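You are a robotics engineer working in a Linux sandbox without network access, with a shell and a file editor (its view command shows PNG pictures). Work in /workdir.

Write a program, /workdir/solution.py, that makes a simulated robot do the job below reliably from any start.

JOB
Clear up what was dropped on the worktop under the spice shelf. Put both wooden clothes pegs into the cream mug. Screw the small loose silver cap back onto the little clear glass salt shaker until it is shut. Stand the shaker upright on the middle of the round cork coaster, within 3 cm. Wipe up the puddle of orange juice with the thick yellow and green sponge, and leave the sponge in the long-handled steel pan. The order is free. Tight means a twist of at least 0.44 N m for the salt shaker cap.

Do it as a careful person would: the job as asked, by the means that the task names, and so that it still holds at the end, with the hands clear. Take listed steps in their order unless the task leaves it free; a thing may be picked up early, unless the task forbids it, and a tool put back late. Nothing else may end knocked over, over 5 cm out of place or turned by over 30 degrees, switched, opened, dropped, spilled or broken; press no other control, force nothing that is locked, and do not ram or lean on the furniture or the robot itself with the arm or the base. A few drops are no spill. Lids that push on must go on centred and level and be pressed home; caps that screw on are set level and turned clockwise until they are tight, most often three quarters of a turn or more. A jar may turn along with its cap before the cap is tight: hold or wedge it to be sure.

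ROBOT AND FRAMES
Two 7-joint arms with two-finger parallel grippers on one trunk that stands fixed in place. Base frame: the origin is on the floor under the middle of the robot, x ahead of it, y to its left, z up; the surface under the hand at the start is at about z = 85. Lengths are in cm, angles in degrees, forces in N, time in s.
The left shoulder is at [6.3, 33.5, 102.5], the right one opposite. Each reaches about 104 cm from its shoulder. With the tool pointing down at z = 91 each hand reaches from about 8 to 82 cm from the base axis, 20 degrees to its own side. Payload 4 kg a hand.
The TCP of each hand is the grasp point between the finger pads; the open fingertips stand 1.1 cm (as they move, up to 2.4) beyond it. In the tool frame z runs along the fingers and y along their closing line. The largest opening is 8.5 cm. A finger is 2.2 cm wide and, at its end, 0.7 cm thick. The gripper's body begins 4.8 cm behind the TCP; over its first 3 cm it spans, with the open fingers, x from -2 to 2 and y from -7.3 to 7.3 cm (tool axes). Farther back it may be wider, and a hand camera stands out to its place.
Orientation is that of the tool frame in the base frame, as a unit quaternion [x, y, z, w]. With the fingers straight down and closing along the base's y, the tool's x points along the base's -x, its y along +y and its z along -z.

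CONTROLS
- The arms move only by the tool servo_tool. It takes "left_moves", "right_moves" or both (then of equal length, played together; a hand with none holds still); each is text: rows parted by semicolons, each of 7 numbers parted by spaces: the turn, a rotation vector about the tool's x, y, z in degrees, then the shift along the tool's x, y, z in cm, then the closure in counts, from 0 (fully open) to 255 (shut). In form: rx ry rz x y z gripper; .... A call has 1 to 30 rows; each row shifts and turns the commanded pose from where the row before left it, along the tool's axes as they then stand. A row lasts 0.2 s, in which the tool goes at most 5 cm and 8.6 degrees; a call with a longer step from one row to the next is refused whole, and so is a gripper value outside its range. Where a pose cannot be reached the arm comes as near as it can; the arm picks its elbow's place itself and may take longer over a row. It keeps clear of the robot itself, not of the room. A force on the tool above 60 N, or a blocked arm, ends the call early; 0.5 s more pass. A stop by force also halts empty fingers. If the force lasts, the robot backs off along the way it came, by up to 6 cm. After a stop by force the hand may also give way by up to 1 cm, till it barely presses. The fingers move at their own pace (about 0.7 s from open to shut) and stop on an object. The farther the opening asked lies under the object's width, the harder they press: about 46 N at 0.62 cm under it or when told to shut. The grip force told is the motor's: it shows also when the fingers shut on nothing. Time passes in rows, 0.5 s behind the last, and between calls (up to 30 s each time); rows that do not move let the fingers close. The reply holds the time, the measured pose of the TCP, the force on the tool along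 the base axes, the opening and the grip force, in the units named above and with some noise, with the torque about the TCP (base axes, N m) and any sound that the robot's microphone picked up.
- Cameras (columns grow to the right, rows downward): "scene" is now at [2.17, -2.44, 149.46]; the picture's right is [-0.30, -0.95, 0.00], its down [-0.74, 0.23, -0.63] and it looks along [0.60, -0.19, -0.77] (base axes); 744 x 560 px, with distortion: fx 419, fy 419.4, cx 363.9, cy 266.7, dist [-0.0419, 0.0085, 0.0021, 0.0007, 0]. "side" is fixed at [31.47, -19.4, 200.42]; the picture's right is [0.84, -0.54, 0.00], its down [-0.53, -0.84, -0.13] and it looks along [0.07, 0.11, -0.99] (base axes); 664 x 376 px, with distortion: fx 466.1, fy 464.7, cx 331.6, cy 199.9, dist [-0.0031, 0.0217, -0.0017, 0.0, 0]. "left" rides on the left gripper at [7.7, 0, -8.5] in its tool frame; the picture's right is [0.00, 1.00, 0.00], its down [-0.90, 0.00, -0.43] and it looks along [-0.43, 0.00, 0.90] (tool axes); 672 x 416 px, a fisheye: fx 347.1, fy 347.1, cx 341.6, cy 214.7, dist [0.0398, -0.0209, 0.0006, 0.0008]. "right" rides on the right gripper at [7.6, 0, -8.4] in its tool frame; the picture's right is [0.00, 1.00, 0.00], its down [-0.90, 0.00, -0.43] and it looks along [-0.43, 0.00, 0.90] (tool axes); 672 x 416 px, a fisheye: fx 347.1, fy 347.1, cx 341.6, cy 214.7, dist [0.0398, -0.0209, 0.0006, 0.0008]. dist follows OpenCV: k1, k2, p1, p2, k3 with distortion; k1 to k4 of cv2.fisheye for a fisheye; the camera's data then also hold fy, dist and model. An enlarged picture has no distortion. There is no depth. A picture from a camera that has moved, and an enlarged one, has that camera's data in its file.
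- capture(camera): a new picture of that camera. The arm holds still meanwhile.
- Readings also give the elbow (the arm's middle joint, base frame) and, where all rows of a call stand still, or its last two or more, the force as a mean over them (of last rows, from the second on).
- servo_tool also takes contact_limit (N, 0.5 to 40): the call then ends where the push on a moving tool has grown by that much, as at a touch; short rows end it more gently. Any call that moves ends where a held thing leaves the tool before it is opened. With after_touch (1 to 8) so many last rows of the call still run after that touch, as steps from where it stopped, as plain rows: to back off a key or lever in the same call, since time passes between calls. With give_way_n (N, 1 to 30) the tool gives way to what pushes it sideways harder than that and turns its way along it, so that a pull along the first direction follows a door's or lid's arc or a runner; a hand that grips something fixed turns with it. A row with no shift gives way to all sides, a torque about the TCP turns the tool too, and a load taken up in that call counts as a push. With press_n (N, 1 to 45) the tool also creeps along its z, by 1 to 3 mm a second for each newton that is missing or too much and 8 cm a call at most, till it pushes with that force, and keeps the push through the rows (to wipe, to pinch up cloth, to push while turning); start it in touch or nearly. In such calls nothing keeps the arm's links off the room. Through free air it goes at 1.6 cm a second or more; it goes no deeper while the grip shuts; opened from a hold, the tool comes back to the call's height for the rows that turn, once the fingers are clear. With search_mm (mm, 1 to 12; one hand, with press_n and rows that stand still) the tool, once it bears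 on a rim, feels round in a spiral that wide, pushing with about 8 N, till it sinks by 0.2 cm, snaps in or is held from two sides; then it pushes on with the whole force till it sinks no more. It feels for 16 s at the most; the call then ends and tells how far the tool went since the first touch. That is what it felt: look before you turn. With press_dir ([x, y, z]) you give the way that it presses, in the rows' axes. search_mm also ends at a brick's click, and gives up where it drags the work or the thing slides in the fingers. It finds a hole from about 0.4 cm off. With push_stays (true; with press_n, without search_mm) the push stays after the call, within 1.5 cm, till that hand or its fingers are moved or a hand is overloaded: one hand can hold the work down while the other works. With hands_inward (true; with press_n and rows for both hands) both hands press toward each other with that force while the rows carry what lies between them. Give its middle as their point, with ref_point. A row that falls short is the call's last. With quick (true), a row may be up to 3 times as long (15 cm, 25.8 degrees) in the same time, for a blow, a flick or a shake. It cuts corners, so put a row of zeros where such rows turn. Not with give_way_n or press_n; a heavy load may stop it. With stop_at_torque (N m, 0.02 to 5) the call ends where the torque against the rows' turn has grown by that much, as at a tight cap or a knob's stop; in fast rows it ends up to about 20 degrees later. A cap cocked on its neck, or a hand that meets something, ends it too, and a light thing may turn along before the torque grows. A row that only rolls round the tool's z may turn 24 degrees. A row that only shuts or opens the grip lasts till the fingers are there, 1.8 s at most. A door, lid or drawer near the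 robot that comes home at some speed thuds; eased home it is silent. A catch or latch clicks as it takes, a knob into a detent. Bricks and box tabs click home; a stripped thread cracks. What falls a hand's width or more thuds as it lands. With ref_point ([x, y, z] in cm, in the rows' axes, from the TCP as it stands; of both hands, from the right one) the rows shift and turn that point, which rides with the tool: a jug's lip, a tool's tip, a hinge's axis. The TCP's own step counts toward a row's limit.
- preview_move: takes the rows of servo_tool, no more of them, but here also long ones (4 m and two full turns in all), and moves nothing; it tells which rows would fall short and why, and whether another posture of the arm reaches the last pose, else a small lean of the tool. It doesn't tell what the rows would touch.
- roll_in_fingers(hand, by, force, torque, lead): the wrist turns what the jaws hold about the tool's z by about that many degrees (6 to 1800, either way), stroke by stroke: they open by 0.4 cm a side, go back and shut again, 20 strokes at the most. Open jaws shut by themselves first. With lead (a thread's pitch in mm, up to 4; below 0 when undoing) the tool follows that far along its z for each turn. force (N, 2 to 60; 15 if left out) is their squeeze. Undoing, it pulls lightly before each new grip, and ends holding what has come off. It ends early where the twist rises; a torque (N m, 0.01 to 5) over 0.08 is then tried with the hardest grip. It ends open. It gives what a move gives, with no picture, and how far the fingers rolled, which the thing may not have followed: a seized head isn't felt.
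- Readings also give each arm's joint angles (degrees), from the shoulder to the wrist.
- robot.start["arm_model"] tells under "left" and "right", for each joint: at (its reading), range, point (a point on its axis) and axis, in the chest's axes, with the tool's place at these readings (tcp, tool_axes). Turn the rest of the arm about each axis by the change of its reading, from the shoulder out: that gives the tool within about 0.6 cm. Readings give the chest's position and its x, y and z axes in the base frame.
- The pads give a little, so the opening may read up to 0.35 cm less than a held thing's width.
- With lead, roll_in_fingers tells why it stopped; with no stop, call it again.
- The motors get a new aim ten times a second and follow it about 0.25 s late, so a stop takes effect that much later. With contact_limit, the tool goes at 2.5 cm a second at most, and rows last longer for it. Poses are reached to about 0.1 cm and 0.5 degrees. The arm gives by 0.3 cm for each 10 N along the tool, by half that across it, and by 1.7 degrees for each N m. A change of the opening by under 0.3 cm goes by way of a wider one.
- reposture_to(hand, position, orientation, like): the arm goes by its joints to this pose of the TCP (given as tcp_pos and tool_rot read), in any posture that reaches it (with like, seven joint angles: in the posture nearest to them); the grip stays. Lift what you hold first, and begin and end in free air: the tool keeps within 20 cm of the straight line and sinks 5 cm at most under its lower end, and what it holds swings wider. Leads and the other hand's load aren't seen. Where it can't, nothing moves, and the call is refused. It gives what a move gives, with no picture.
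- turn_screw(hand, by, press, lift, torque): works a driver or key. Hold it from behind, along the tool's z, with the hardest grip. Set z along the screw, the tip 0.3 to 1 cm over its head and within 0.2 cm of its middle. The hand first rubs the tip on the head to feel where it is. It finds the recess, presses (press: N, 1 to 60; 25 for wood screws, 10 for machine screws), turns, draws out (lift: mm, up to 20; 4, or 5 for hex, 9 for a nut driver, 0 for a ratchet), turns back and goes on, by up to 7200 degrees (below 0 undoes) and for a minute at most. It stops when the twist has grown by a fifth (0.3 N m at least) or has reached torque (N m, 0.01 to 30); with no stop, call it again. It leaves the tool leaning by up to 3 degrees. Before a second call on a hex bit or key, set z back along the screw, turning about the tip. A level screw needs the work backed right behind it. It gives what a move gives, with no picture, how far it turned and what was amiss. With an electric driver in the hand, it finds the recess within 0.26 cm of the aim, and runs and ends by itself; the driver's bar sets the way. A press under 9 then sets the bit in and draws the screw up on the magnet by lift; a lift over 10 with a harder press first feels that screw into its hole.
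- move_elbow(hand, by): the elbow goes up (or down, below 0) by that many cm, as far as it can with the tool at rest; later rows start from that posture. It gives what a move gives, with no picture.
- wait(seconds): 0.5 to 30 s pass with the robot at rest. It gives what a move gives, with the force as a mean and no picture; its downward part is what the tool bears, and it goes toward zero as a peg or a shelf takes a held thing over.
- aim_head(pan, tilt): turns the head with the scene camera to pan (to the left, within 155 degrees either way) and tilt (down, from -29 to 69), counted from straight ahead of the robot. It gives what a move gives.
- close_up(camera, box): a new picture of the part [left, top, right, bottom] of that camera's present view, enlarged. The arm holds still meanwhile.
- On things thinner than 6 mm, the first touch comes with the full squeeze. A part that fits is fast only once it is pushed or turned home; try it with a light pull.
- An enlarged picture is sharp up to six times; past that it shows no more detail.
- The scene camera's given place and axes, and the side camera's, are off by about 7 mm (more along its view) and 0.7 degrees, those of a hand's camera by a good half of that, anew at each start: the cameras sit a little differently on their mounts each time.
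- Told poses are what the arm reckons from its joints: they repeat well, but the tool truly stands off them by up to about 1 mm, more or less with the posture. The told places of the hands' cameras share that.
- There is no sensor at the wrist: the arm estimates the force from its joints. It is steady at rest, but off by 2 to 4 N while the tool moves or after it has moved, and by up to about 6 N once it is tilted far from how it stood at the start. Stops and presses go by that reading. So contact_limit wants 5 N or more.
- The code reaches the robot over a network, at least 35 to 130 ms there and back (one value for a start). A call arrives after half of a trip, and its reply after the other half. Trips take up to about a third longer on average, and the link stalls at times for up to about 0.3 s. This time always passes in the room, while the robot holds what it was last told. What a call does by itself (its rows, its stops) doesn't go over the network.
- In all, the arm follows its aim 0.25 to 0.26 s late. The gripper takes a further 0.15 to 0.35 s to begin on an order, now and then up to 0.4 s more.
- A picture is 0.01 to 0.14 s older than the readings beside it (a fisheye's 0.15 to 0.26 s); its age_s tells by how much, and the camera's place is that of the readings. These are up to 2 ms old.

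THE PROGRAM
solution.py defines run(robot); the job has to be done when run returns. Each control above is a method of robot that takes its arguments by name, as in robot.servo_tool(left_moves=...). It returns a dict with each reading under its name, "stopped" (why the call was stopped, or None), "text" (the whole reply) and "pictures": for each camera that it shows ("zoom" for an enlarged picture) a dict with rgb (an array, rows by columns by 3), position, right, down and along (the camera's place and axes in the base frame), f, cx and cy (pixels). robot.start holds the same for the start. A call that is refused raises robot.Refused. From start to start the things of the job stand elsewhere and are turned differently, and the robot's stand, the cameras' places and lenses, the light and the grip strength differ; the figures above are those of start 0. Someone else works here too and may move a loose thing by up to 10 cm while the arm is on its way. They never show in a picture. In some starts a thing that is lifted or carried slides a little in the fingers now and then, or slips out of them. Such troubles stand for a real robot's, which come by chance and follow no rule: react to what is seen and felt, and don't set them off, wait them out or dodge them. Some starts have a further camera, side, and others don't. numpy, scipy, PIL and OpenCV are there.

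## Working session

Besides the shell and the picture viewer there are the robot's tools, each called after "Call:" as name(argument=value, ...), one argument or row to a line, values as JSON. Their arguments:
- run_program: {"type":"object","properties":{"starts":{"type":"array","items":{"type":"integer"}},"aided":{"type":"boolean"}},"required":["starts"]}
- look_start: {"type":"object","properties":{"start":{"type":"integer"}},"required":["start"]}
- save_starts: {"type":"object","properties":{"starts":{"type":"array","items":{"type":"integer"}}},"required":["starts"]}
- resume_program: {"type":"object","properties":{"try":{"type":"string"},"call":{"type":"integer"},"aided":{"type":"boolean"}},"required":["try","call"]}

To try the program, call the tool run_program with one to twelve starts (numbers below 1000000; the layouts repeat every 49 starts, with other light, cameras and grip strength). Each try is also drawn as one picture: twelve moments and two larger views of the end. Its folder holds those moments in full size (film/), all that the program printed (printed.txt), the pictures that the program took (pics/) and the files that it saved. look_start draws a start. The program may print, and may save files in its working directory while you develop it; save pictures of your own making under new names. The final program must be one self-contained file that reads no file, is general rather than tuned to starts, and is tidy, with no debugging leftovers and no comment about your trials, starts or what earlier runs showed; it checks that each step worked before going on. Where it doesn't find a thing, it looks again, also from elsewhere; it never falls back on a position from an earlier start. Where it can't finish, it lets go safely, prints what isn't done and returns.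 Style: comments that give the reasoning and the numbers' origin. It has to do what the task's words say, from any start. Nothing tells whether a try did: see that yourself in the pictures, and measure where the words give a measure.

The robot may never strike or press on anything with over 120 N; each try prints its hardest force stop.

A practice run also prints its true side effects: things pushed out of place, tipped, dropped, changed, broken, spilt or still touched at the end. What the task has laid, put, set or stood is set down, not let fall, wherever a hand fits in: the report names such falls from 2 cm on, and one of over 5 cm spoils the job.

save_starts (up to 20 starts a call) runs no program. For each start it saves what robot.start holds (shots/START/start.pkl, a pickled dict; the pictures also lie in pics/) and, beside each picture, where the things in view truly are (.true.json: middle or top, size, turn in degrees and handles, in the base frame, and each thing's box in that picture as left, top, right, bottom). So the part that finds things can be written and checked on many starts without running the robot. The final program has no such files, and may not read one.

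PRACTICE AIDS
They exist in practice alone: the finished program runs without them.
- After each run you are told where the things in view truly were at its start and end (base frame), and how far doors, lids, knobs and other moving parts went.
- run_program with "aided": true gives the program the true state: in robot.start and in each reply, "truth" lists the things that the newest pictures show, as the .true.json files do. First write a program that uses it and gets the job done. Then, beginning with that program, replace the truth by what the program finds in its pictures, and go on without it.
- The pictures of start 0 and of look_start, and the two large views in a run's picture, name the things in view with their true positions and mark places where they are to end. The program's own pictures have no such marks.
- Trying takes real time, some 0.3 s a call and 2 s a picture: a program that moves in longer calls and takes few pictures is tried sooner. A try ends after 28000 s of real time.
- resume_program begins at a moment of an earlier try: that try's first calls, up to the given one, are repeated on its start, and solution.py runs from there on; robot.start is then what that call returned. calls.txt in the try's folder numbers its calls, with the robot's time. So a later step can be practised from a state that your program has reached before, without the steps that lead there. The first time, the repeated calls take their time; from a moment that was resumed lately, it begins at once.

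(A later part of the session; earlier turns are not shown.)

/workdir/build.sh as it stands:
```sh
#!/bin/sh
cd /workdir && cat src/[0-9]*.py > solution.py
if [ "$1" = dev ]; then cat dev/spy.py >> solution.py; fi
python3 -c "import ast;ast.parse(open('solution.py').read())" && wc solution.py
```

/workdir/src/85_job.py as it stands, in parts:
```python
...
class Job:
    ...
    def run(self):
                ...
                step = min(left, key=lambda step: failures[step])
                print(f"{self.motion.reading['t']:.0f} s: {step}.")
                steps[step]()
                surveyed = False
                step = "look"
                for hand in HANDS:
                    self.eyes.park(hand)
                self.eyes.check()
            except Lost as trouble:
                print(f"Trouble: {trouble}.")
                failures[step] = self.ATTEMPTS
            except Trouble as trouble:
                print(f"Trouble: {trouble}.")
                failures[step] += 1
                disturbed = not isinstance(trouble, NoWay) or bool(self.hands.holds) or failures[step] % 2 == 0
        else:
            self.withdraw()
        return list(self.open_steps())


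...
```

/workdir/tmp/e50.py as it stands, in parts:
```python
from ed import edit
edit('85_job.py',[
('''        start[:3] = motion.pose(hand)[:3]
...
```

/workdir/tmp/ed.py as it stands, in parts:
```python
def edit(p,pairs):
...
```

```bash
cd /workdir/tmp; export OMP_NUM_THREADS=1; cat > e51.py <<'E'
from ed import edit
edit('85_job.py',[
('''            except Lost as trouble:
                print(f"Trouble: {trouble}.")
                failures[step] = self.ATTEMPTS
''',''),
('''                disturbed = not isinstance(trouble, NoWay) or bool(self.hands.holds) or failures[step] % 2 == 0
''','''                if isinstance(trouble, Lost):  # worth another survey only if something has changed
                    disturbed = not surveyed
                else:
                    disturbed = not isinstance(trouble, NoWay) or bool(self.hands.holds) or failures[step] % 2 == 0
'''),
])
E
python3 e51.py; cd ..; cat src/00_head.py src/10_geometry.py; sed -n '60,200p' src/20_arm.py; cat src/30_view.py src/40_room.py
```

```text
"""Clears up the worktop under the spice shelf: both pegs into the mug, the juice
wiped up and the sponge left in the pan, the cap screwed onto the salt shaker, and
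the shaker stood on the coaster.

The hands first look the worktop over.  The marble's veins tell how the cameras sit
on their mounts, and the things are found by their outlines and colours.  Each move
is played through in a model of the arm before it is made, each thing is looked at
again just before the hand closes or opens, and a last survey checks the result.

Lengths are in cm, angles in degrees, forces in N, all in the robot's base frame.
"""

import itertools
from collections import Counter
from dataclasses import dataclass, replace
from functools import partial

import cv2
import numpy as np
from scipy import ndimage
from scipy.spatial.transform import Rotation

HANDS = ("left", "right")
TABLE = 85.0  # height of the worktop, from the task
UP = np.array([0.0, 0.0, 1.0])


# ---------------------------------------------------------------------------
# Poses
#
# A pose is [x, y, z, lean_x, lean_y, yaw].  The yaw is the heading of the
# hand's camera side while the fingers point down; the lean then swings the
# fingertips towards (lean_x, lean_y) by that vector's length in degrees.
# Unlike quaternions these numbers say which way round the wrist has to roll.
# ---------------------------------------------------------------------------

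def rotation(vector):
    """Matrices of rotation vectors in degrees, for any leading shape."""
    vector = np.asarray(vector, float)
    flat = Rotation.from_rotvec(vector.reshape(-1, 3), degrees=True)
    return flat.as_matrix().reshape(vector.shape + (3,))


def rotation_vector(matrix):
    return Rotation.from_matrix(matrix).as_rotvec(degrees=True)


def heading(angle):
    return np.array([np.cos(np.radians(angle)), np.sin(np.radians(angle))])


def bearing(vector):
    return float(np.degrees(np.arctan2(vector[1], vector[0])))


def wrap(angle, period=360):
    return (angle + period / 2) % period - period / 2


def make_pose(xy, z, yaw, lean=0.0, towards=None):
    """By default the hand leans so that its camera comes on top."""
    return np.r_[xy[:2], z, lean * heading(yaw if towards is None else towards), yaw]


def axes_of(pose):
    """The tool's x, y and z as columns, for any leading shape."""
    pose = np.asarray(pose, float)
    zero = np.zeros(pose.shape[:-1])
    lean = rotation(np.stack([pose[..., 4], -pose[..., 3], zero], -1))
    return lean @ rotation(np.stack([zero, zero, pose[..., 5]], -1)) * [1, -1, -1]


def pose_of(position, axes):
    lean = np.degrees(np.arccos(np.clip(-axes[2, 2], -1, 1))) * heading(bearing(axes[:, 2]))
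    upright = rotation([-lean[1], lean[0], 0]) @ axes
    return np.r_[position, lean, bearing(upright[:, 0])]


def shifted(pose, x=0.0, y=0.0, z=0.0, yaw=0.0):
    return pose + np.array([x, y, z, 0, 0, yaw])


def backed(pose, distance):
    """The pose, drawn back along its fingers; for any leading shape."""
    back = axes_of(pose)[..., 2] * distance
    return pose - np.concatenate([back, np.zeros_like(back)], -1)


def placed(pose, point, target):
    """The pose, moved so that a point in the tool's frame comes to the target."""
    return np.r_[np.asarray(target) - axes_of(pose) @ point, pose[3:]]


def steps_between(a, b, shift, turn):
    """How many steps of at most this shift and turn lead from pose a to pose b."""
    change = np.asarray(b) - a
    angle = np.linalg.norm(change[..., 3:], axis=-1)
    return np.maximum(np.linalg.norm(change[..., :3], axis=-1) / shift, angle / turn)
        """For (n, 7) angles: joint points, joint axes, tool axes and TCP."""
        angles = np.radians(joints - self.at)[..., None, None]
        turns = np.eye(3) + np.sin(angles) * self.cross + (1 - np.cos(angles)) * (self.cross @ self.cross)
        total = np.broadcast_to(np.eye(3), (len(joints), 3, 3))
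        points, axes = [np.broadcast_to(self.points[0], (len(joints), 3))], []
        for i, link in enumerate(np.diff(np.vstack([self.points, self.tcp]), axis=0)):
            axes.append(total @ self.axes[i])
            total = total @ turns[:, i]
            points.append(points[-1] + total @ link)
        return np.stack(points[:7], 1), np.stack(axes, 1), total @ self.tool, points[7]

    def follow(self, joints, tool, tcp, rounds=2):
        """Moves the joints to the given tool poses by the least change, which is
        how servo_tool places the elbow while no joint is at its limit."""
        for _ in range(rounds):
            points, axes, now, at = self.forward(joints)
            # Metres and radians weigh the same.
            jacobian = np.concatenate([np.cross(axes, at[:, None] - points) / 100, axes], 2)
            error = np.concatenate([(tcp - at) / 100, np.cross(now, tool, axis=1).sum(2) / 2], 1)
            normal = jacobian.transpose(0, 2, 1) @ jacobian + 1e-4 * np.eye(6)
            joints = joints + np.degrees(jacobian @ np.linalg.solve(normal, error[..., None]))[..., 0]
        return joints

    def spheres(self, joints, hand):
        """Centres (n, m, 3) and radii (m) of the hand's spheres and the links'."""
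        points, _, tool, tcp = self.forward(joints)
        bones = points[:, [1, 3, 5]]
        links = [bones[:, i] + share * (bones[:, i + 1] - bones[:, i]) for i, share, _ in self.LINKS]
        centres = np.concatenate([tcp[:, None] + hand[:, :3] @ tool.transpose(0, 2, 1), np.stack(links, 1)], 1)
        return centres, np.r_[hand[:, 3], [radius for _, _, radius in self.LINKS]]

    def slack(self, joints):
        """Degrees to the nearest joint limit.  An elbow that is nearly straight
        counts as one, for the arm then has no reach left."""
        room = np.minimum(joints - self.range[:, 0], self.range[:, 1] - joints)
        return np.minimum(room.min(-1), joints[..., 3] - 12)

    def elbow_up(self, pose):
        """The posture for a pose with the elbow straight above the arm's line
        and the wrist furthest from its limits."""
        tool, tcp = axes_of(pose)[None], pose[None, :3]
        wrist = tcp[0] - 31 * tool[0, :, 2] - self.shoulder  # joint 6 lies 31 cm behind the TCP
        seeds = np.array([[bearing(wrist) * self.axes[0, 2], 15, 0, 85, 0, 70, roll] for roll in (-120, 0, 120)], float)
        for _ in range(25):
            seeds = self.follow(seeds, tool, tcp, 1)
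            seeds[:, 0] -= 0.5 * seeds[:, 2]  # trade the upper arm's twist for the first joint
            seeds[:, 2] *= 0.5
        seeds = wrap(self.follow(seeds, tool, tcp, 4))
        return seeds[np.argmax(self.slack(seeds) - 100 * np.linalg.norm(self.forward(seeds)[3] - tcp, axis=1))]


# ---------------------------------------------------------------------------
# Obstacles
# ---------------------------------------------------------------------------

@dataclass
class Solid:
    """An upright prism over a rounded rectangle; with a wall, only its rim."""
    name: str
    xy: np.ndarray
    top: float
    half: tuple = (0.0, 0.0)
    radius: float = 0.0
    yaw: float = 0.0
    wall: float = 0.0
    bottom: float = 0.0

    def beside(self, points):
        """Signed distance from the outline, as seen from above."""
        offset = points[..., :2] - np.asarray(self.xy, points.dtype)
        c, s = heading(self.yaw).astype(points.dtype)
        u = np.abs(offset[..., 0] * c + offset[..., 1] * s) - float(self.half[0])
        v = np.abs(offset[..., 1] * c - offset[..., 0] * s) - float(self.half[1])
        return np.hypot(np.maximum(u, 0), np.maximum(v, 0)) + np.minimum(np.maximum(u, v), 0) - self.radius

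    def distance(self, points):
        flat = self.beside(points)
        if self.wall:
            flat = np.maximum(flat, -flat - self.wall)
        rise = np.maximum(points[..., 2] - float(self.top), float(self.bottom) - points[..., 2])
        return np.hypot(np.maximum(flat, 0), np.maximum(rise, 0)) + np.minimum(np.maximum(flat, rise), 0)

    def at(self, xy, bottom):
        return replace(self, xy=np.asarray(xy, float), bottom=bottom, top=self.top - self.bottom + bottom)

    def filling(self):
        """Spheres (x, y, z, radius) that fill the solid."""
        extent = np.r_[np.add(self.half, self.radius), (self.top - self.bottom) / 2]
        size = extent.min()
        ticks = [np.linspace(-span, span, int(np.ceil(1.4 * span / size)) + 1) for span in extent - size]
        centres = np.array(list(itertools.product(*ticks))) @ rotation([0, 0, -self.yaw])
        centres += np.r_[self.xy, (self.top + self.bottom) / 2]
        centres = centres[self.beside(centres) < 0.2 - size]
        return np.c_[centres, np.full(len(centres), size)]


def block(name, x, y, z):
    return Solid(name, np.array([np.mean(x), np.mean(y)]), z[1], (np.ptp(x) / 2, np.ptp(y) / 2), bottom=z[0])


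# ---------------------------------------------------------------------------
# Pictures and maps
# ---------------------------------------------------------------------------

class Grid:
    """A map of a level patch: rows run along x, columns along y."""

    def __init__(self, x, y, step):
        self.step = step
        self.x, self.y = np.arange(x[0], x[1], step), np.arange(y[0], y[1], step)
        self.xy = np.stack(np.meshgrid(self.x, self.y, indexing="ij"), -1)

    @classmethod
    def around(cls, xy, reach, step):
        return cls((xy[0] - reach, xy[0] + reach), (xy[1] - reach, xy[1] + reach), step)

    def at_height(self, z):
        return np.dstack([self.xy, np.full(self.xy.shape[:2], z)]).astype(np.float32)

    def place(self, cell):
        return np.array([self.x[0], self.y[0]]) + self.step * np.asarray(cell)

    def cell(self, xy):
        return (np.asarray(xy) - [self.x[0], self.y[0]]) / self.step


class View:
    """A picture with its camera's place and the part that the robot leaves free."""

    def __init__(self, camera, picture, robot_spheres):
        self.camera = camera
        self.rgb = np.asarray(picture["rgb"], np.float32)
        self.model, self.dist = picture.get("model"), picture.get("dist")
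        self.focal = np.array([picture["f"], picture.get("fy", picture["f"])])
        self.centre = np.array([picture["cx"], picture["cy"]])
        self.told_position = np.array(picture["position"], float)
        axes = np.array([picture["right"], picture["down"], picture["along"]], float).T
        self.told_axes = Rotation.from_matrix(axes).as_matrix()
        self.mount(np.zeros(6))
        self.free = self.clear_of(robot_spheres)
        self.tone = None

    def mount(self, error):
        """Corrects the camera's place by a shift and a turn in its own axes."""
        self.position = self.told_position + self.told_axes @ error[:3]
        self.axes = self.told_axes @ rotation(error[3:])

    def project(self, points):
        local = (np.asarray(points) - self.position) @ self.axes
        flat = local[..., :2] / np.maximum(local[..., 2:], 1e-3)
        square = (flat ** 2).sum(-1, keepdims=True)
        if self.model == "fisheye":
            radius = np.sqrt(square) + 1e-9
            angle = np.arctan(radius)
            flat = flat * angle * np.polyval(np.r_[self.dist[::-1], 1], angle ** 2) / radius
        elif self.model:
            k1, k2, p1, p2, k3 = self.dist
            square = np.minimum(square, 4)  # the polynomial folds back far outside the picture
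            flat = (flat * np.polyval([k3, k2, k1, 1], square) + square * [p2, p1]
                    + 2 * flat * (flat @ [p2, p1])[..., None])
        return flat * self.focal + self.centre

    def rays(self, pixels):
        flat = ((np.asarray(pixels, float) - self.centre) / self.focal).reshape(-1, 1, 2)
        if self.model:
            lens = cv2.fisheye if self.model == "fisheye" else cv2
            flat = lens.undistortPoints(flat, np.eye(3), np.array(self.dist, float))
        rays = np.c_[flat.reshape(-1, 2), np.ones(len(flat))] @ self.axes.T
        return rays / np.linalg.norm(rays, axis=1, keepdims=True)

    def clear_of(self, spheres):
        """Mask of the pixels whose rays miss all the spheres."""
        height, width = self.rgb.shape[:2]
        coarse = np.stack(np.meshgrid(np.arange(2, width, 4), np.arange(2, height, 4)), -1)
        offsets = spheres[:, :3] - self.position
        ranges = np.linalg.norm(offsets, axis=1)
        outside = ranges > spheres[:, 3] + 0.3
        cones = np.sqrt(ranges[outside] ** 2 - spheres[outside, 3] ** 2)
        hidden = (self.rays(coarse) @ offsets[outside].T > cones).any(1).reshape(coarse.shape[:2])
        hidden = cv2.dilate(hidden.astype(np.uint8), np.ones((3, 3), np.uint8))
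        free = 1 - cv2.resize(hidden, (width, height), interpolation=cv2.INTER_NEAREST)
        free[:3], free[-3:], free[:, :3], free[:, -3:] = 0, 0, 0, 0
        return free

    def sample(self, points, image=None):
        """The picture's values at a 2-D array of points, and where they count."""
        pixels = self.project(points).astype(np.float32)
        values = cv2.remap(self.rgb if image is None else image, pixels, None, cv2.INTER_LINEAR,
                           borderMode=cv2.BORDER_REPLICATE)
        return values, cv2.remap(self.free, pixels, None, cv2.INTER_NEAREST) > 0

    def balance(self, grid, reference=None):
        """Takes out exposure and colour cast: the logarithms of the colours are
        counted from those of the marble.  Sets the picture's tone, which is
        (red over green, green over blue, brightness)."""
        logs = np.log(self.rgb + 4)
        tone = np.dstack([logs[..., 0] - logs[..., 1], logs[..., 1] - logs[..., 2], logs.mean(2)])
        values, seen = self.sample(grid.at_height(TABLE), tone)
        if reference is not None:
            values, seen = values - reference, seen & np.isfinite(reference[..., 0])
        self.tone = tone - np.median(values[seen] if seen.any() else tone.reshape(-1, 3), axis=0)

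    def sharpness(self, points):
        """Pixels to a centimetre at these points."""
        return self.focal[0] / np.linalg.norm(np.asarray(points) - self.position, axis=-1)


def blur(image, sigma):
    return cv2.GaussianBlur(np.asarray(image, np.float32), (0, 0), sigma)


def ramp(value, low, high):
    """0 up to low, 1 from high on (or the other way round, if high is the smaller)."""
    return np.clip((value - low) / (high - low), 0, 1)


def consensus(views, grid, z):
    """The median tone that the views show at a height, or NaN where none sees it.
    What truly lies at this height stays sharp, while all else is smeared out."""
    points, tones = grid.at_height(z), []
    for view in views:
        tone, seen = view.sample(points, view.tone)
        tones.append(np.where(seen[..., None], tone, np.nan))
    return middle(tones)


def middle(maps):
    """The median over a list of maps, passing over NaN; faster than numpy's own."""
    ranked = np.sort(np.array(maps, np.float32), axis=0)
    count = np.isfinite(ranked).sum(0)[None]
    return (np.take_along_axis(ranked, np.maximum(count - 1, 0) // 2, 0)[0]
            + np.take_along_axis(ranked, count // 2, 0)[0]) / 2


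def edge_field(views, grid, z):
    """The edges that the views agree on at a height: their strength, up to 1, times
    the cosine and sine of twice their normal's angle, so that the sign of the
    contrast doesn't matter.  NaN where no view sees."""
    points, total, count = grid.at_height(z), 0, 0
    for view in views:
        light, seen = view.sample(points, view.tone[..., 2])
        gx, gy = np.gradient(blur(light, max(0.7, 0.07 / grid.step)), grid.step)
        total += np.dstack([gx * gx - gy * gy, 2 * gx * gy]) * (seen / (gx * gx + gy * gy + 0.25))[..., None]
        count += seen
    return np.where(count[..., None] > 0, total / np.maximum(count, min(len(views), 3))[..., None], np.nan)


def average(field, kernel):
    """A map's mean under a kernel at every place, over the cells that were seen;
    NaN where those are less than 40 % of it."""
    seen = np.isfinite(field)
    kernel = kernel.astype(np.float32)
    total = cv2.filter2D(np.where(seen, field, 0).astype(np.float32), -1, kernel, borderType=cv2.BORDER_CONSTANT)
    cover = cv2.filter2D(seen.astype(np.float32), -1, np.abs(kernel), borderType=cv2.BORDER_CONSTANT)
    return np.where(cover > 0.4 * np.abs(kernel).sum(), total / np.maximum(cover, 1e-6), np.nan)


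def kernel_points(reach, step):
    ticks = step * np.arange(-int(reach / step), int(reach / step) + 1)
    return np.stack(np.meshgrid(ticks, ticks, indexing="ij"), -1)


# ---------------------------------------------------------------------------
# The room
# ---------------------------------------------------------------------------

@dataclass
class Room:
    """Where the wall behind the worktop (x) and the one on its right (y) stand."""
    back: float
    side: float

    @property
    def front(self):
        return self.back - 63  # the worktop's depth

    @classmethod
    def measure(cls, views):
        """The worktop is darker than the walls, so each wall's foot is the
        line along which the pictures most steadily get brighter outwards."""
        grid = Grid((10, 110), (-80, 30), 0.25)
        maps = [view.sample(grid.at_height(TABLE)) for view in views]

        def border(axis, outwards, span, along):
            across, other = (grid.x, grid.y) if axis == 0 else (grid.y, grid.x)
            keep = (other > along[0]) & (other < along[1])
            votes, weight = np.zeros(len(across)), np.full(len(across), 0.2 * keep.sum())
            for rgb, seen in maps:
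                light = np.moveaxis(np.log(rgb.mean(2) + 8), axis, 0)[:, keep]
                light = ndimage.uniform_filter(light, (5, 9))
                seen = ndimage.minimum_filter1d(np.moveaxis(seen, axis, 0)[:, keep], 13, axis=0)
                step = outwards * (np.roll(light, -3, 0) - np.roll(light, 3, 0))
                votes += (np.tanh(step / 0.4) * seen).sum(1)
                weight += seen.sum(1)
            score = np.where((across > span[0]) & (across < span[1]), votes / weight, -1)
            return float(across[np.argmax(score)])

        back = border(0, 1, (72, 107), (-45, 25))
        return cls(back, border(1, -1, (-77, -42), (back - 60, back - 3)))

    def solids(self):
        """The fixtures, measured in pictures from the two walls: a shelf 25 cm
        deep, 46.5 cm over the worktop, with jars on it and brackets under it,
        and the tap, 110 to 121 cm from the side wall.  The robot's trunk is
        kept clear too, since rows would fall short near it."""
        return [block("wall", (-150, 200), (self.side - 50, self.side), (0, 300)),
                block("back wall", (self.back, self.back + 50), (-200, 200), (0, 300)),
                block("worktop", (self.front, self.back + 50), (-200, 200), (0, TABLE)),
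                block("shelf", (self.back - 25, self.back), (-200, 200), (TABLE + 46.5, 200)),
                block("brackets", (self.back - 9, self.back), (-200, 200), (TABLE + 35, 200)),
                block("tap", (self.back - 27, self.back), (self.side + 108, self.side + 123), (0, TABLE + 31)),
                Solid("trunk", np.zeros(2), 165, radius=10)]

    def grid(self, step):
        """The worktop from the side wall to the sink, which begins 88 cm from it."""
        return Grid((self.front - 1, self.back), (self.side, self.side + 90), step)
```

```bash
cd /workdir; cat src/45_calibrate.py src/65_glass.py; ./build.sh; python3 -m pyflakes solution.py 2>&1 | head; python3 - <<'E'
import ast,re,collections
s=open('/workdir/solution.py').read(); t=ast.parse(s)
defs=[n.name for n in ast.walk(t) if isinstance(n,(ast.FunctionDef,ast.ClassDef))]
defs+=[x.id for n in ast.walk(t) if isinstance(n,(ast.Module,ast.ClassDef)) for a in n.body if isinstance(a,ast.Assign) for tt in a.targets for x in ast.walk(tt) if isinstance(x,ast.Name)]
defs+=[a.asname or a.name for n in ast.walk(t) if isinstance(n,(ast.Import,ast.ImportFrom)) for a in n.names]
uses=collections.Counter([n.id for n in ast.walk(t) if isinstance(n,ast.Name) and isinstance(n.ctx,ast.Load)]+[n.attr for n in ast.walk(t) if isinstance(n,ast.Attribute) and isinstance(n.ctx,ast.Load)])
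print('unused',[d for d in defs if not uses[d] and not d.startswith('__')])
print('attrs unused',{n.attr for n in ast.walk(t) if isinstance(n,ast.Attribute) and isinstance(n.ctx,ast.Store) and not uses[n.attr]})
for f in ast.walk(t):
    if isinstance(f,ast.FunctionDef):
        loads={n.id for n in ast.walk(f) if isinstance(n,ast.Name) and isinstance(n.ctx,ast.Load)}
        st={n.id for n in ast.walk(f) if isinstance(n,ast.Name) and isinstance(n.ctx,ast.Store)}|{a.arg for a in f.args.args}
        u=st-loads-{'_','self'}
        if u: print(f.name,u)
print(collections.Counter(len(l)//10*10 for l in s.split('\n') if len(l)>=120))
E
```

```text
# ---------------------------------------------------------------------------
# Finding how the cameras sit on their mounts
# ---------------------------------------------------------------------------

def marble_pattern(view, grid):
    """The worktop's veins as a view shows them, without light and shade."""
    rgb, seen = view.sample(grid.at_height(TABLE))
    light = np.log(rgb.mean(2) + 10)
    return blur(light, 0.12 / grid.step) - blur(light, 0.8 / grid.step), seen


def plane_drift(view, xy):
    """How a worktop point seems to move (2 x 6) with each part of a mount error."""
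    ray = np.r_[xy, TABLE] - view.position
    moves = np.vstack([view.axes.T, np.radians(np.cross(view.axes.T, ray))])
    return (moves[:, :2] - np.outer(moves[:, 2], ray[:2] / ray[2])).T


def tie_points(views, grid, reach):
    """Patches of marble found again in two views: (first, second, place, offset)."""
    maps = [marble_pattern(view, grid) for view in views]
    half, search = int(3.0 / grid.step), int(reach / grid.step)
    edge, ties = half + search, []
    for i, j in itertools.product(*(range(edge, size - edge, 2 * half) for size in grid.xy.shape[:2])):
        wide, narrow = np.s_[i - edge:i + edge, j - edge:j + edge], np.s_[i - half:i + half, j - half:j + half]
        showing = [k for k, (_, seen) in enumerate(maps) if seen[narrow].all()]
        showing.sort(key=lambda k: np.linalg.norm(views[k].position[:2] - grid.xy[i, j]))
        for first, second in ((a, b) for a in showing[:2] for b in showing if a != b):
            match = cv2.matchTemplate(maps[second][0][wide], maps[first][0][narrow], cv2.TM_CCOEFF_NORMED)
            cell, best = peak(match)
            if best > 0.7 and np.abs(cell - search).max() < search - 1:
                ties.append((first, second, grid.xy[i, j], (cell - search) * grid.step))
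    return ties


def peak(score):
    """The highest cell of a map, to a fraction of a cell, and its value."""
    cell = np.array(np.unravel_index(np.argmax(score), score.shape))
    fine = cell.astype(float)
    for axis, unit in enumerate(np.eye(2, dtype=int)):
        if 0 < cell[axis] < score.shape[axis] - 1:
            before, top, after = (score[tuple(cell + k * unit)] for k in (-1, 0, 1))
            if np.isfinite(before + after) and before + after < 2 * top:
                fine[axis] += (before - after) / (2 * (before - 2 * top + after))
    return fine, float(score[tuple(cell)])


def calibrate(views, room):
    """Finds each camera's mount error (cm and degrees, in its own axes) from the
    marble, which all views must show at the same places, and corrects the views.
    Each view may differ a little more, as the told poses are off by about 1 mm."""
    cameras = sorted({view.camera for view in views})
    spread = np.r_[np.concatenate([np.full(6, 0.7 if name == "scene" else 0.4) for name in cameras]),
                   np.full(6 * len(views), 0.05)]
    slots = [np.r_[6 * cameras.index(view.camera) + np.arange(6), 6 * (len(cameras) + k) + np.arange(6)]
             for k, view in enumerate(views)]
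    errors = np.zeros(len(spread))
    for step, reach in ((0.2, 3.6), (0.125, 0.75)):
        ties = tie_points(views, room.grid(step), reach)
        design, offsets = np.zeros((len(ties), 2, len(spread))), np.array([tie[3] for tie in ties]).reshape(-1, 2)
        for row, (first, second, xy, _) in zip(design, ties):
            row[:, slots[first]] += np.tile(plane_drift(views[first], xy), 2)
            row[:, slots[second]] -= np.tile(plane_drift(views[second], xy), 2)
        change = np.zeros(len(spread))
        # Patches on things that stand on the worktop don't fit, and lose their weight.
        for tolerance in reach * np.geomspace(1, 0.04, 8):
            misfit = np.linalg.norm(design @ change - offsets, axis=1)
            weight = (1 / (1 + (misfit / tolerance) ** 2) / 0.1)[:, None]
            rows = (design * weight[..., None]).reshape(-1, len(spread))
            change = np.linalg.solve(rows.T @ rows + np.diag(spread ** -2.0),
                                     rows.T @ (offsets * weight).ravel() - errors / spread ** 2)
        errors += change
        for view, slot in zip(views, slots):
            view.mount(errors[slot[:6]] + errors[slot[6:]])
    return {name: errors[6 * k:6 * k + 6] for k, name in enumerate(cameras)}


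# ---------------------------------------------------------------------------
# Seeing the glass shaker
#
# Clear glass is all but invisible in plain pictures.  Enlarged to 25 pixels a
# centimetre or more, though, the marble's veins are soft while the glass still
# has hair-thin edges, and those are matched with the outline it should have.
# ---------------------------------------------------------------------------

# The shaker's outer radius at heights over its foot, fitted to those edges.
SHAKER_PROFILE = np.array([(0.25, 2.08), (0.9, 2.06), (1.6, 2.0), (2.5, 1.94), (3.5, 1.9), (4.5, 1.86),
                           (5.2, 1.8), (5.8, 1.68), (6.4, 1.53), (7.0, 1.49), (7.8, 1.47)])

SHUT = shape("shaker", 8.2, radius=2.1)        # with its cap screwed home
LYING = shape("shaker", 4.2, (2.0, 0.0), 2.1)  # fallen over; the yaw points from foot to neck
# Lying, its middle is this high, and its axis dips by so many degrees towards the slimmer neck.
LYING_HEIGHT, LYING_DIP = 1.94, 2.0


def lying(solid):
    return solid.name == "shaker" and solid.half[0] > 0


def fine_edges(view):
    """Like edge_field, but in the picture itself, for its finest detail only, and
    measured against the grain and the veins round about."""
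    light = np.sqrt(view.rgb.mean(2) + 5)
    down, right = np.gradient(blur(light, 0.6) - blur(light, 1.5))
    energy = blur(right * right + down * down, 1.3)
    grain = np.exp(blur(np.log(energy + 1e-9), 15))
    edges = blur(np.dstack([right * right - down * down, 2 * right * down]), 1.3) / (energy + 2.5 * grain)[..., None]
    return np.where(view.free[..., None] > 0, edges, np.nan).astype(np.float32)


def outline_votes(view, edges, centres, axis, radius, taper=0.0, angle=None, side=1):
    """How well the picture's edges follow a body of revolution at one of its rings:
    where the line of sight grazes it on one side, or at an angle from its near point."""
    sight = view.position - centres
    along = (sight * axis).sum(-1, keepdims=True)
    inward = sight - along * axis
    distance = np.linalg.norm(inward, axis=-1, keepdims=True) + 1e-6
    inward /= distance
    across = np.cross(axis, inward)
    if angle is None:
        cos = np.clip((radius - taper * along) / distance, -0.95, 0.95)
        sin = side * np.sqrt(1 - cos ** 2)
    else:
        cos, sin = heading(angle)
    normal = cos * inward + sin * across
    tangent = axis - taper * normal if angle is None else cos * across - sin * inward
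    pixels = view.project(centres + radius * normal)
    run = (view.project(centres + radius * normal + 0.1 * tangent) - pixels) @ [1, 1j]
    run = (run / (np.abs(run) + 1e-9)) ** 2
    column, row = np.clip(np.rint(pixels), 0, np.array(edges.shape[1::-1]) - 1).astype(int).T
    found = edges[row, column]  # the picture's border is NaN
    return -found[..., 0] * run.real - found[..., 1] * run.imag


def shaker_probes(capped):
    """Where to look for edges: along the shaker's two sides, its foot, and its lip or the cap's rims."""
    heights = np.arange(1.0, 6.7 if capped else 7.1, 0.33)
    radii = np.interp(heights, *SHAKER_PROFILE.T)
    tapers = np.minimum(-np.gradient(radii, heights), 0.15)
    sides = [[(h, dict(radius=r, taper=t, side=side)) for h, r, t in zip(heights, radii, tapers)] for side in (1, -1)]
    foot = [(0.25, dict(radius=2.08, angle=angle)) for angle in range(-75, 76, 15)]
    if capped:
        return sides + [foot, [(h, dict(radius=1.8, angle=angle)) for h in (6.9, 8.1) for angle in range(-60, 61, 20)]]
    return sides + [foot, [(7.8, dict(radius=1.47, angle=angle)) for angle in range(110, 251, 14)]]


def shaker_score(view, edges, feet, axis, parts, stride=1):
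    """A geometric mean over the parts, so that a few strong edges of some other thing
    don't pass for the whole outline.  A hidden part counts as a poor one."""
    logs = []
    for probes in parts:
        votes = np.array([outline_votes(view, edges, feet + height * axis, axis, **probe)
                          for height, probe in probes[stride // 2::stride]])
        seen = np.isfinite(votes).sum(0)
        mean = np.where(seen > 0.4 * len(votes), np.nansum(votes, 0) / np.maximum(seen, 1), 0.05)
        logs.append(np.log(np.maximum(mean, -0.05) + 0.1))
    return np.exp(np.average(logs, 0, (3, 3, 2, 2)[:len(parts)])) - 0.1


def shaker_near(solid, view, reach, known, capped):
    """Like search_near, for the shaker in an enlarged picture."""
    score = partial(shaker_score, view, fine_edges(view))
    return (lying_near if lying(solid) else standing_near)(solid, reach, known, score, shaker_probes(capped))


def standing_near(solid, reach, known, score, parts):
    best, xy = -1.0, solid.xy
    for span, step in ((reach, 0.1), (0.12, 0.03)):
        feet = Grid.around(xy, span, step).at_height(solid.bottom).reshape(-1, 3)
        for other in known:
            feet = feet[other.beside(feet) > 1.5]
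        if not len(feet):
            return -1.0, None
        # A third of the outline is enough to weed out most places.
        for stride in (3, 1):
            scores = score(feet, UP, parts, stride)
            feet, best = feet[np.argsort(-scores)[:300]], scores.max()
        xy = feet[0, :2]
    return best, solid.at(xy, solid.bottom)


def lying_near(solid, reach, known, score, parts):
    """The two sides alone give the line on which the shaker lies, and the ends then its place on it."""
    places = np.r_[solid.xy, 0.0][None]
    # Each round: spans and steps (along, across, yaw), the parts used, their stride, and the places kept.
    for spans, steps, used, stride, kept in (((reach, reach, 178), (1.2, 0.12, 4), 2, 4, 3000),
                                             ((0, 0, 0), (1, 1, 1), 2, 1, 150),
                                             ((1.2, 0.06, 2), (0.1, 0.06, 2), 4, 2, 20),
                                             ((0.1, 0.06, 1.5), (0.05, 0.03, 0.75), 4, 1, 1)):
        ticks = [np.arange(-span, span + step / 2, step) for span, step in zip(spans, steps)]
        along, across, turn = (axis.reshape(-1, 1) for axis in np.meshgrid(*ticks))
        yaws = places[:, 2] + turn
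        x, y = places[:, :2].T[:, None] + along * heading(yaws) + across * heading(yaws + 90)
        places = np.c_[x.ravel(), y.ravel(), yaws.ravel()]
        for other in known:
            places = places[other.beside(places) > 1.5]
        if not len(places):
            return -1.0, None
        axes = np.c_[heading(places[:, 2]).T, np.full(len(places), -np.radians(LYING_DIP))]
        feet = np.c_[places[:, :2], np.full(len(places), solid.bottom + LYING_HEIGHT)] - 4.0 * axes
        scores = score(feet, axes, parts[:used], stride)
        places = places[np.argsort(-scores)[:kept]]
    # With a yaw to choose as well, chance fits score a quarter higher than for the standing shaker.
    return 0.8 * scores.max(), replace(solid, xy=places[0, :2], yaw=places[0, 2])
  2330  14828 121637 solution.py
python3.13: No module named pyflakes
unused []
attrs unused set()
routes {'end'}
replan {'holding'}
Counter({120: 21, 130: 5})
```

```bash
cd /workdir; grep -il "warning" runs/04*/printed.txt | head; ./build.sh; grep -n "spy\|pickle\|open(" solution.py | head; cp solution.py solution_049.py
```

```text
  2330  14828 121637 solution.py
```

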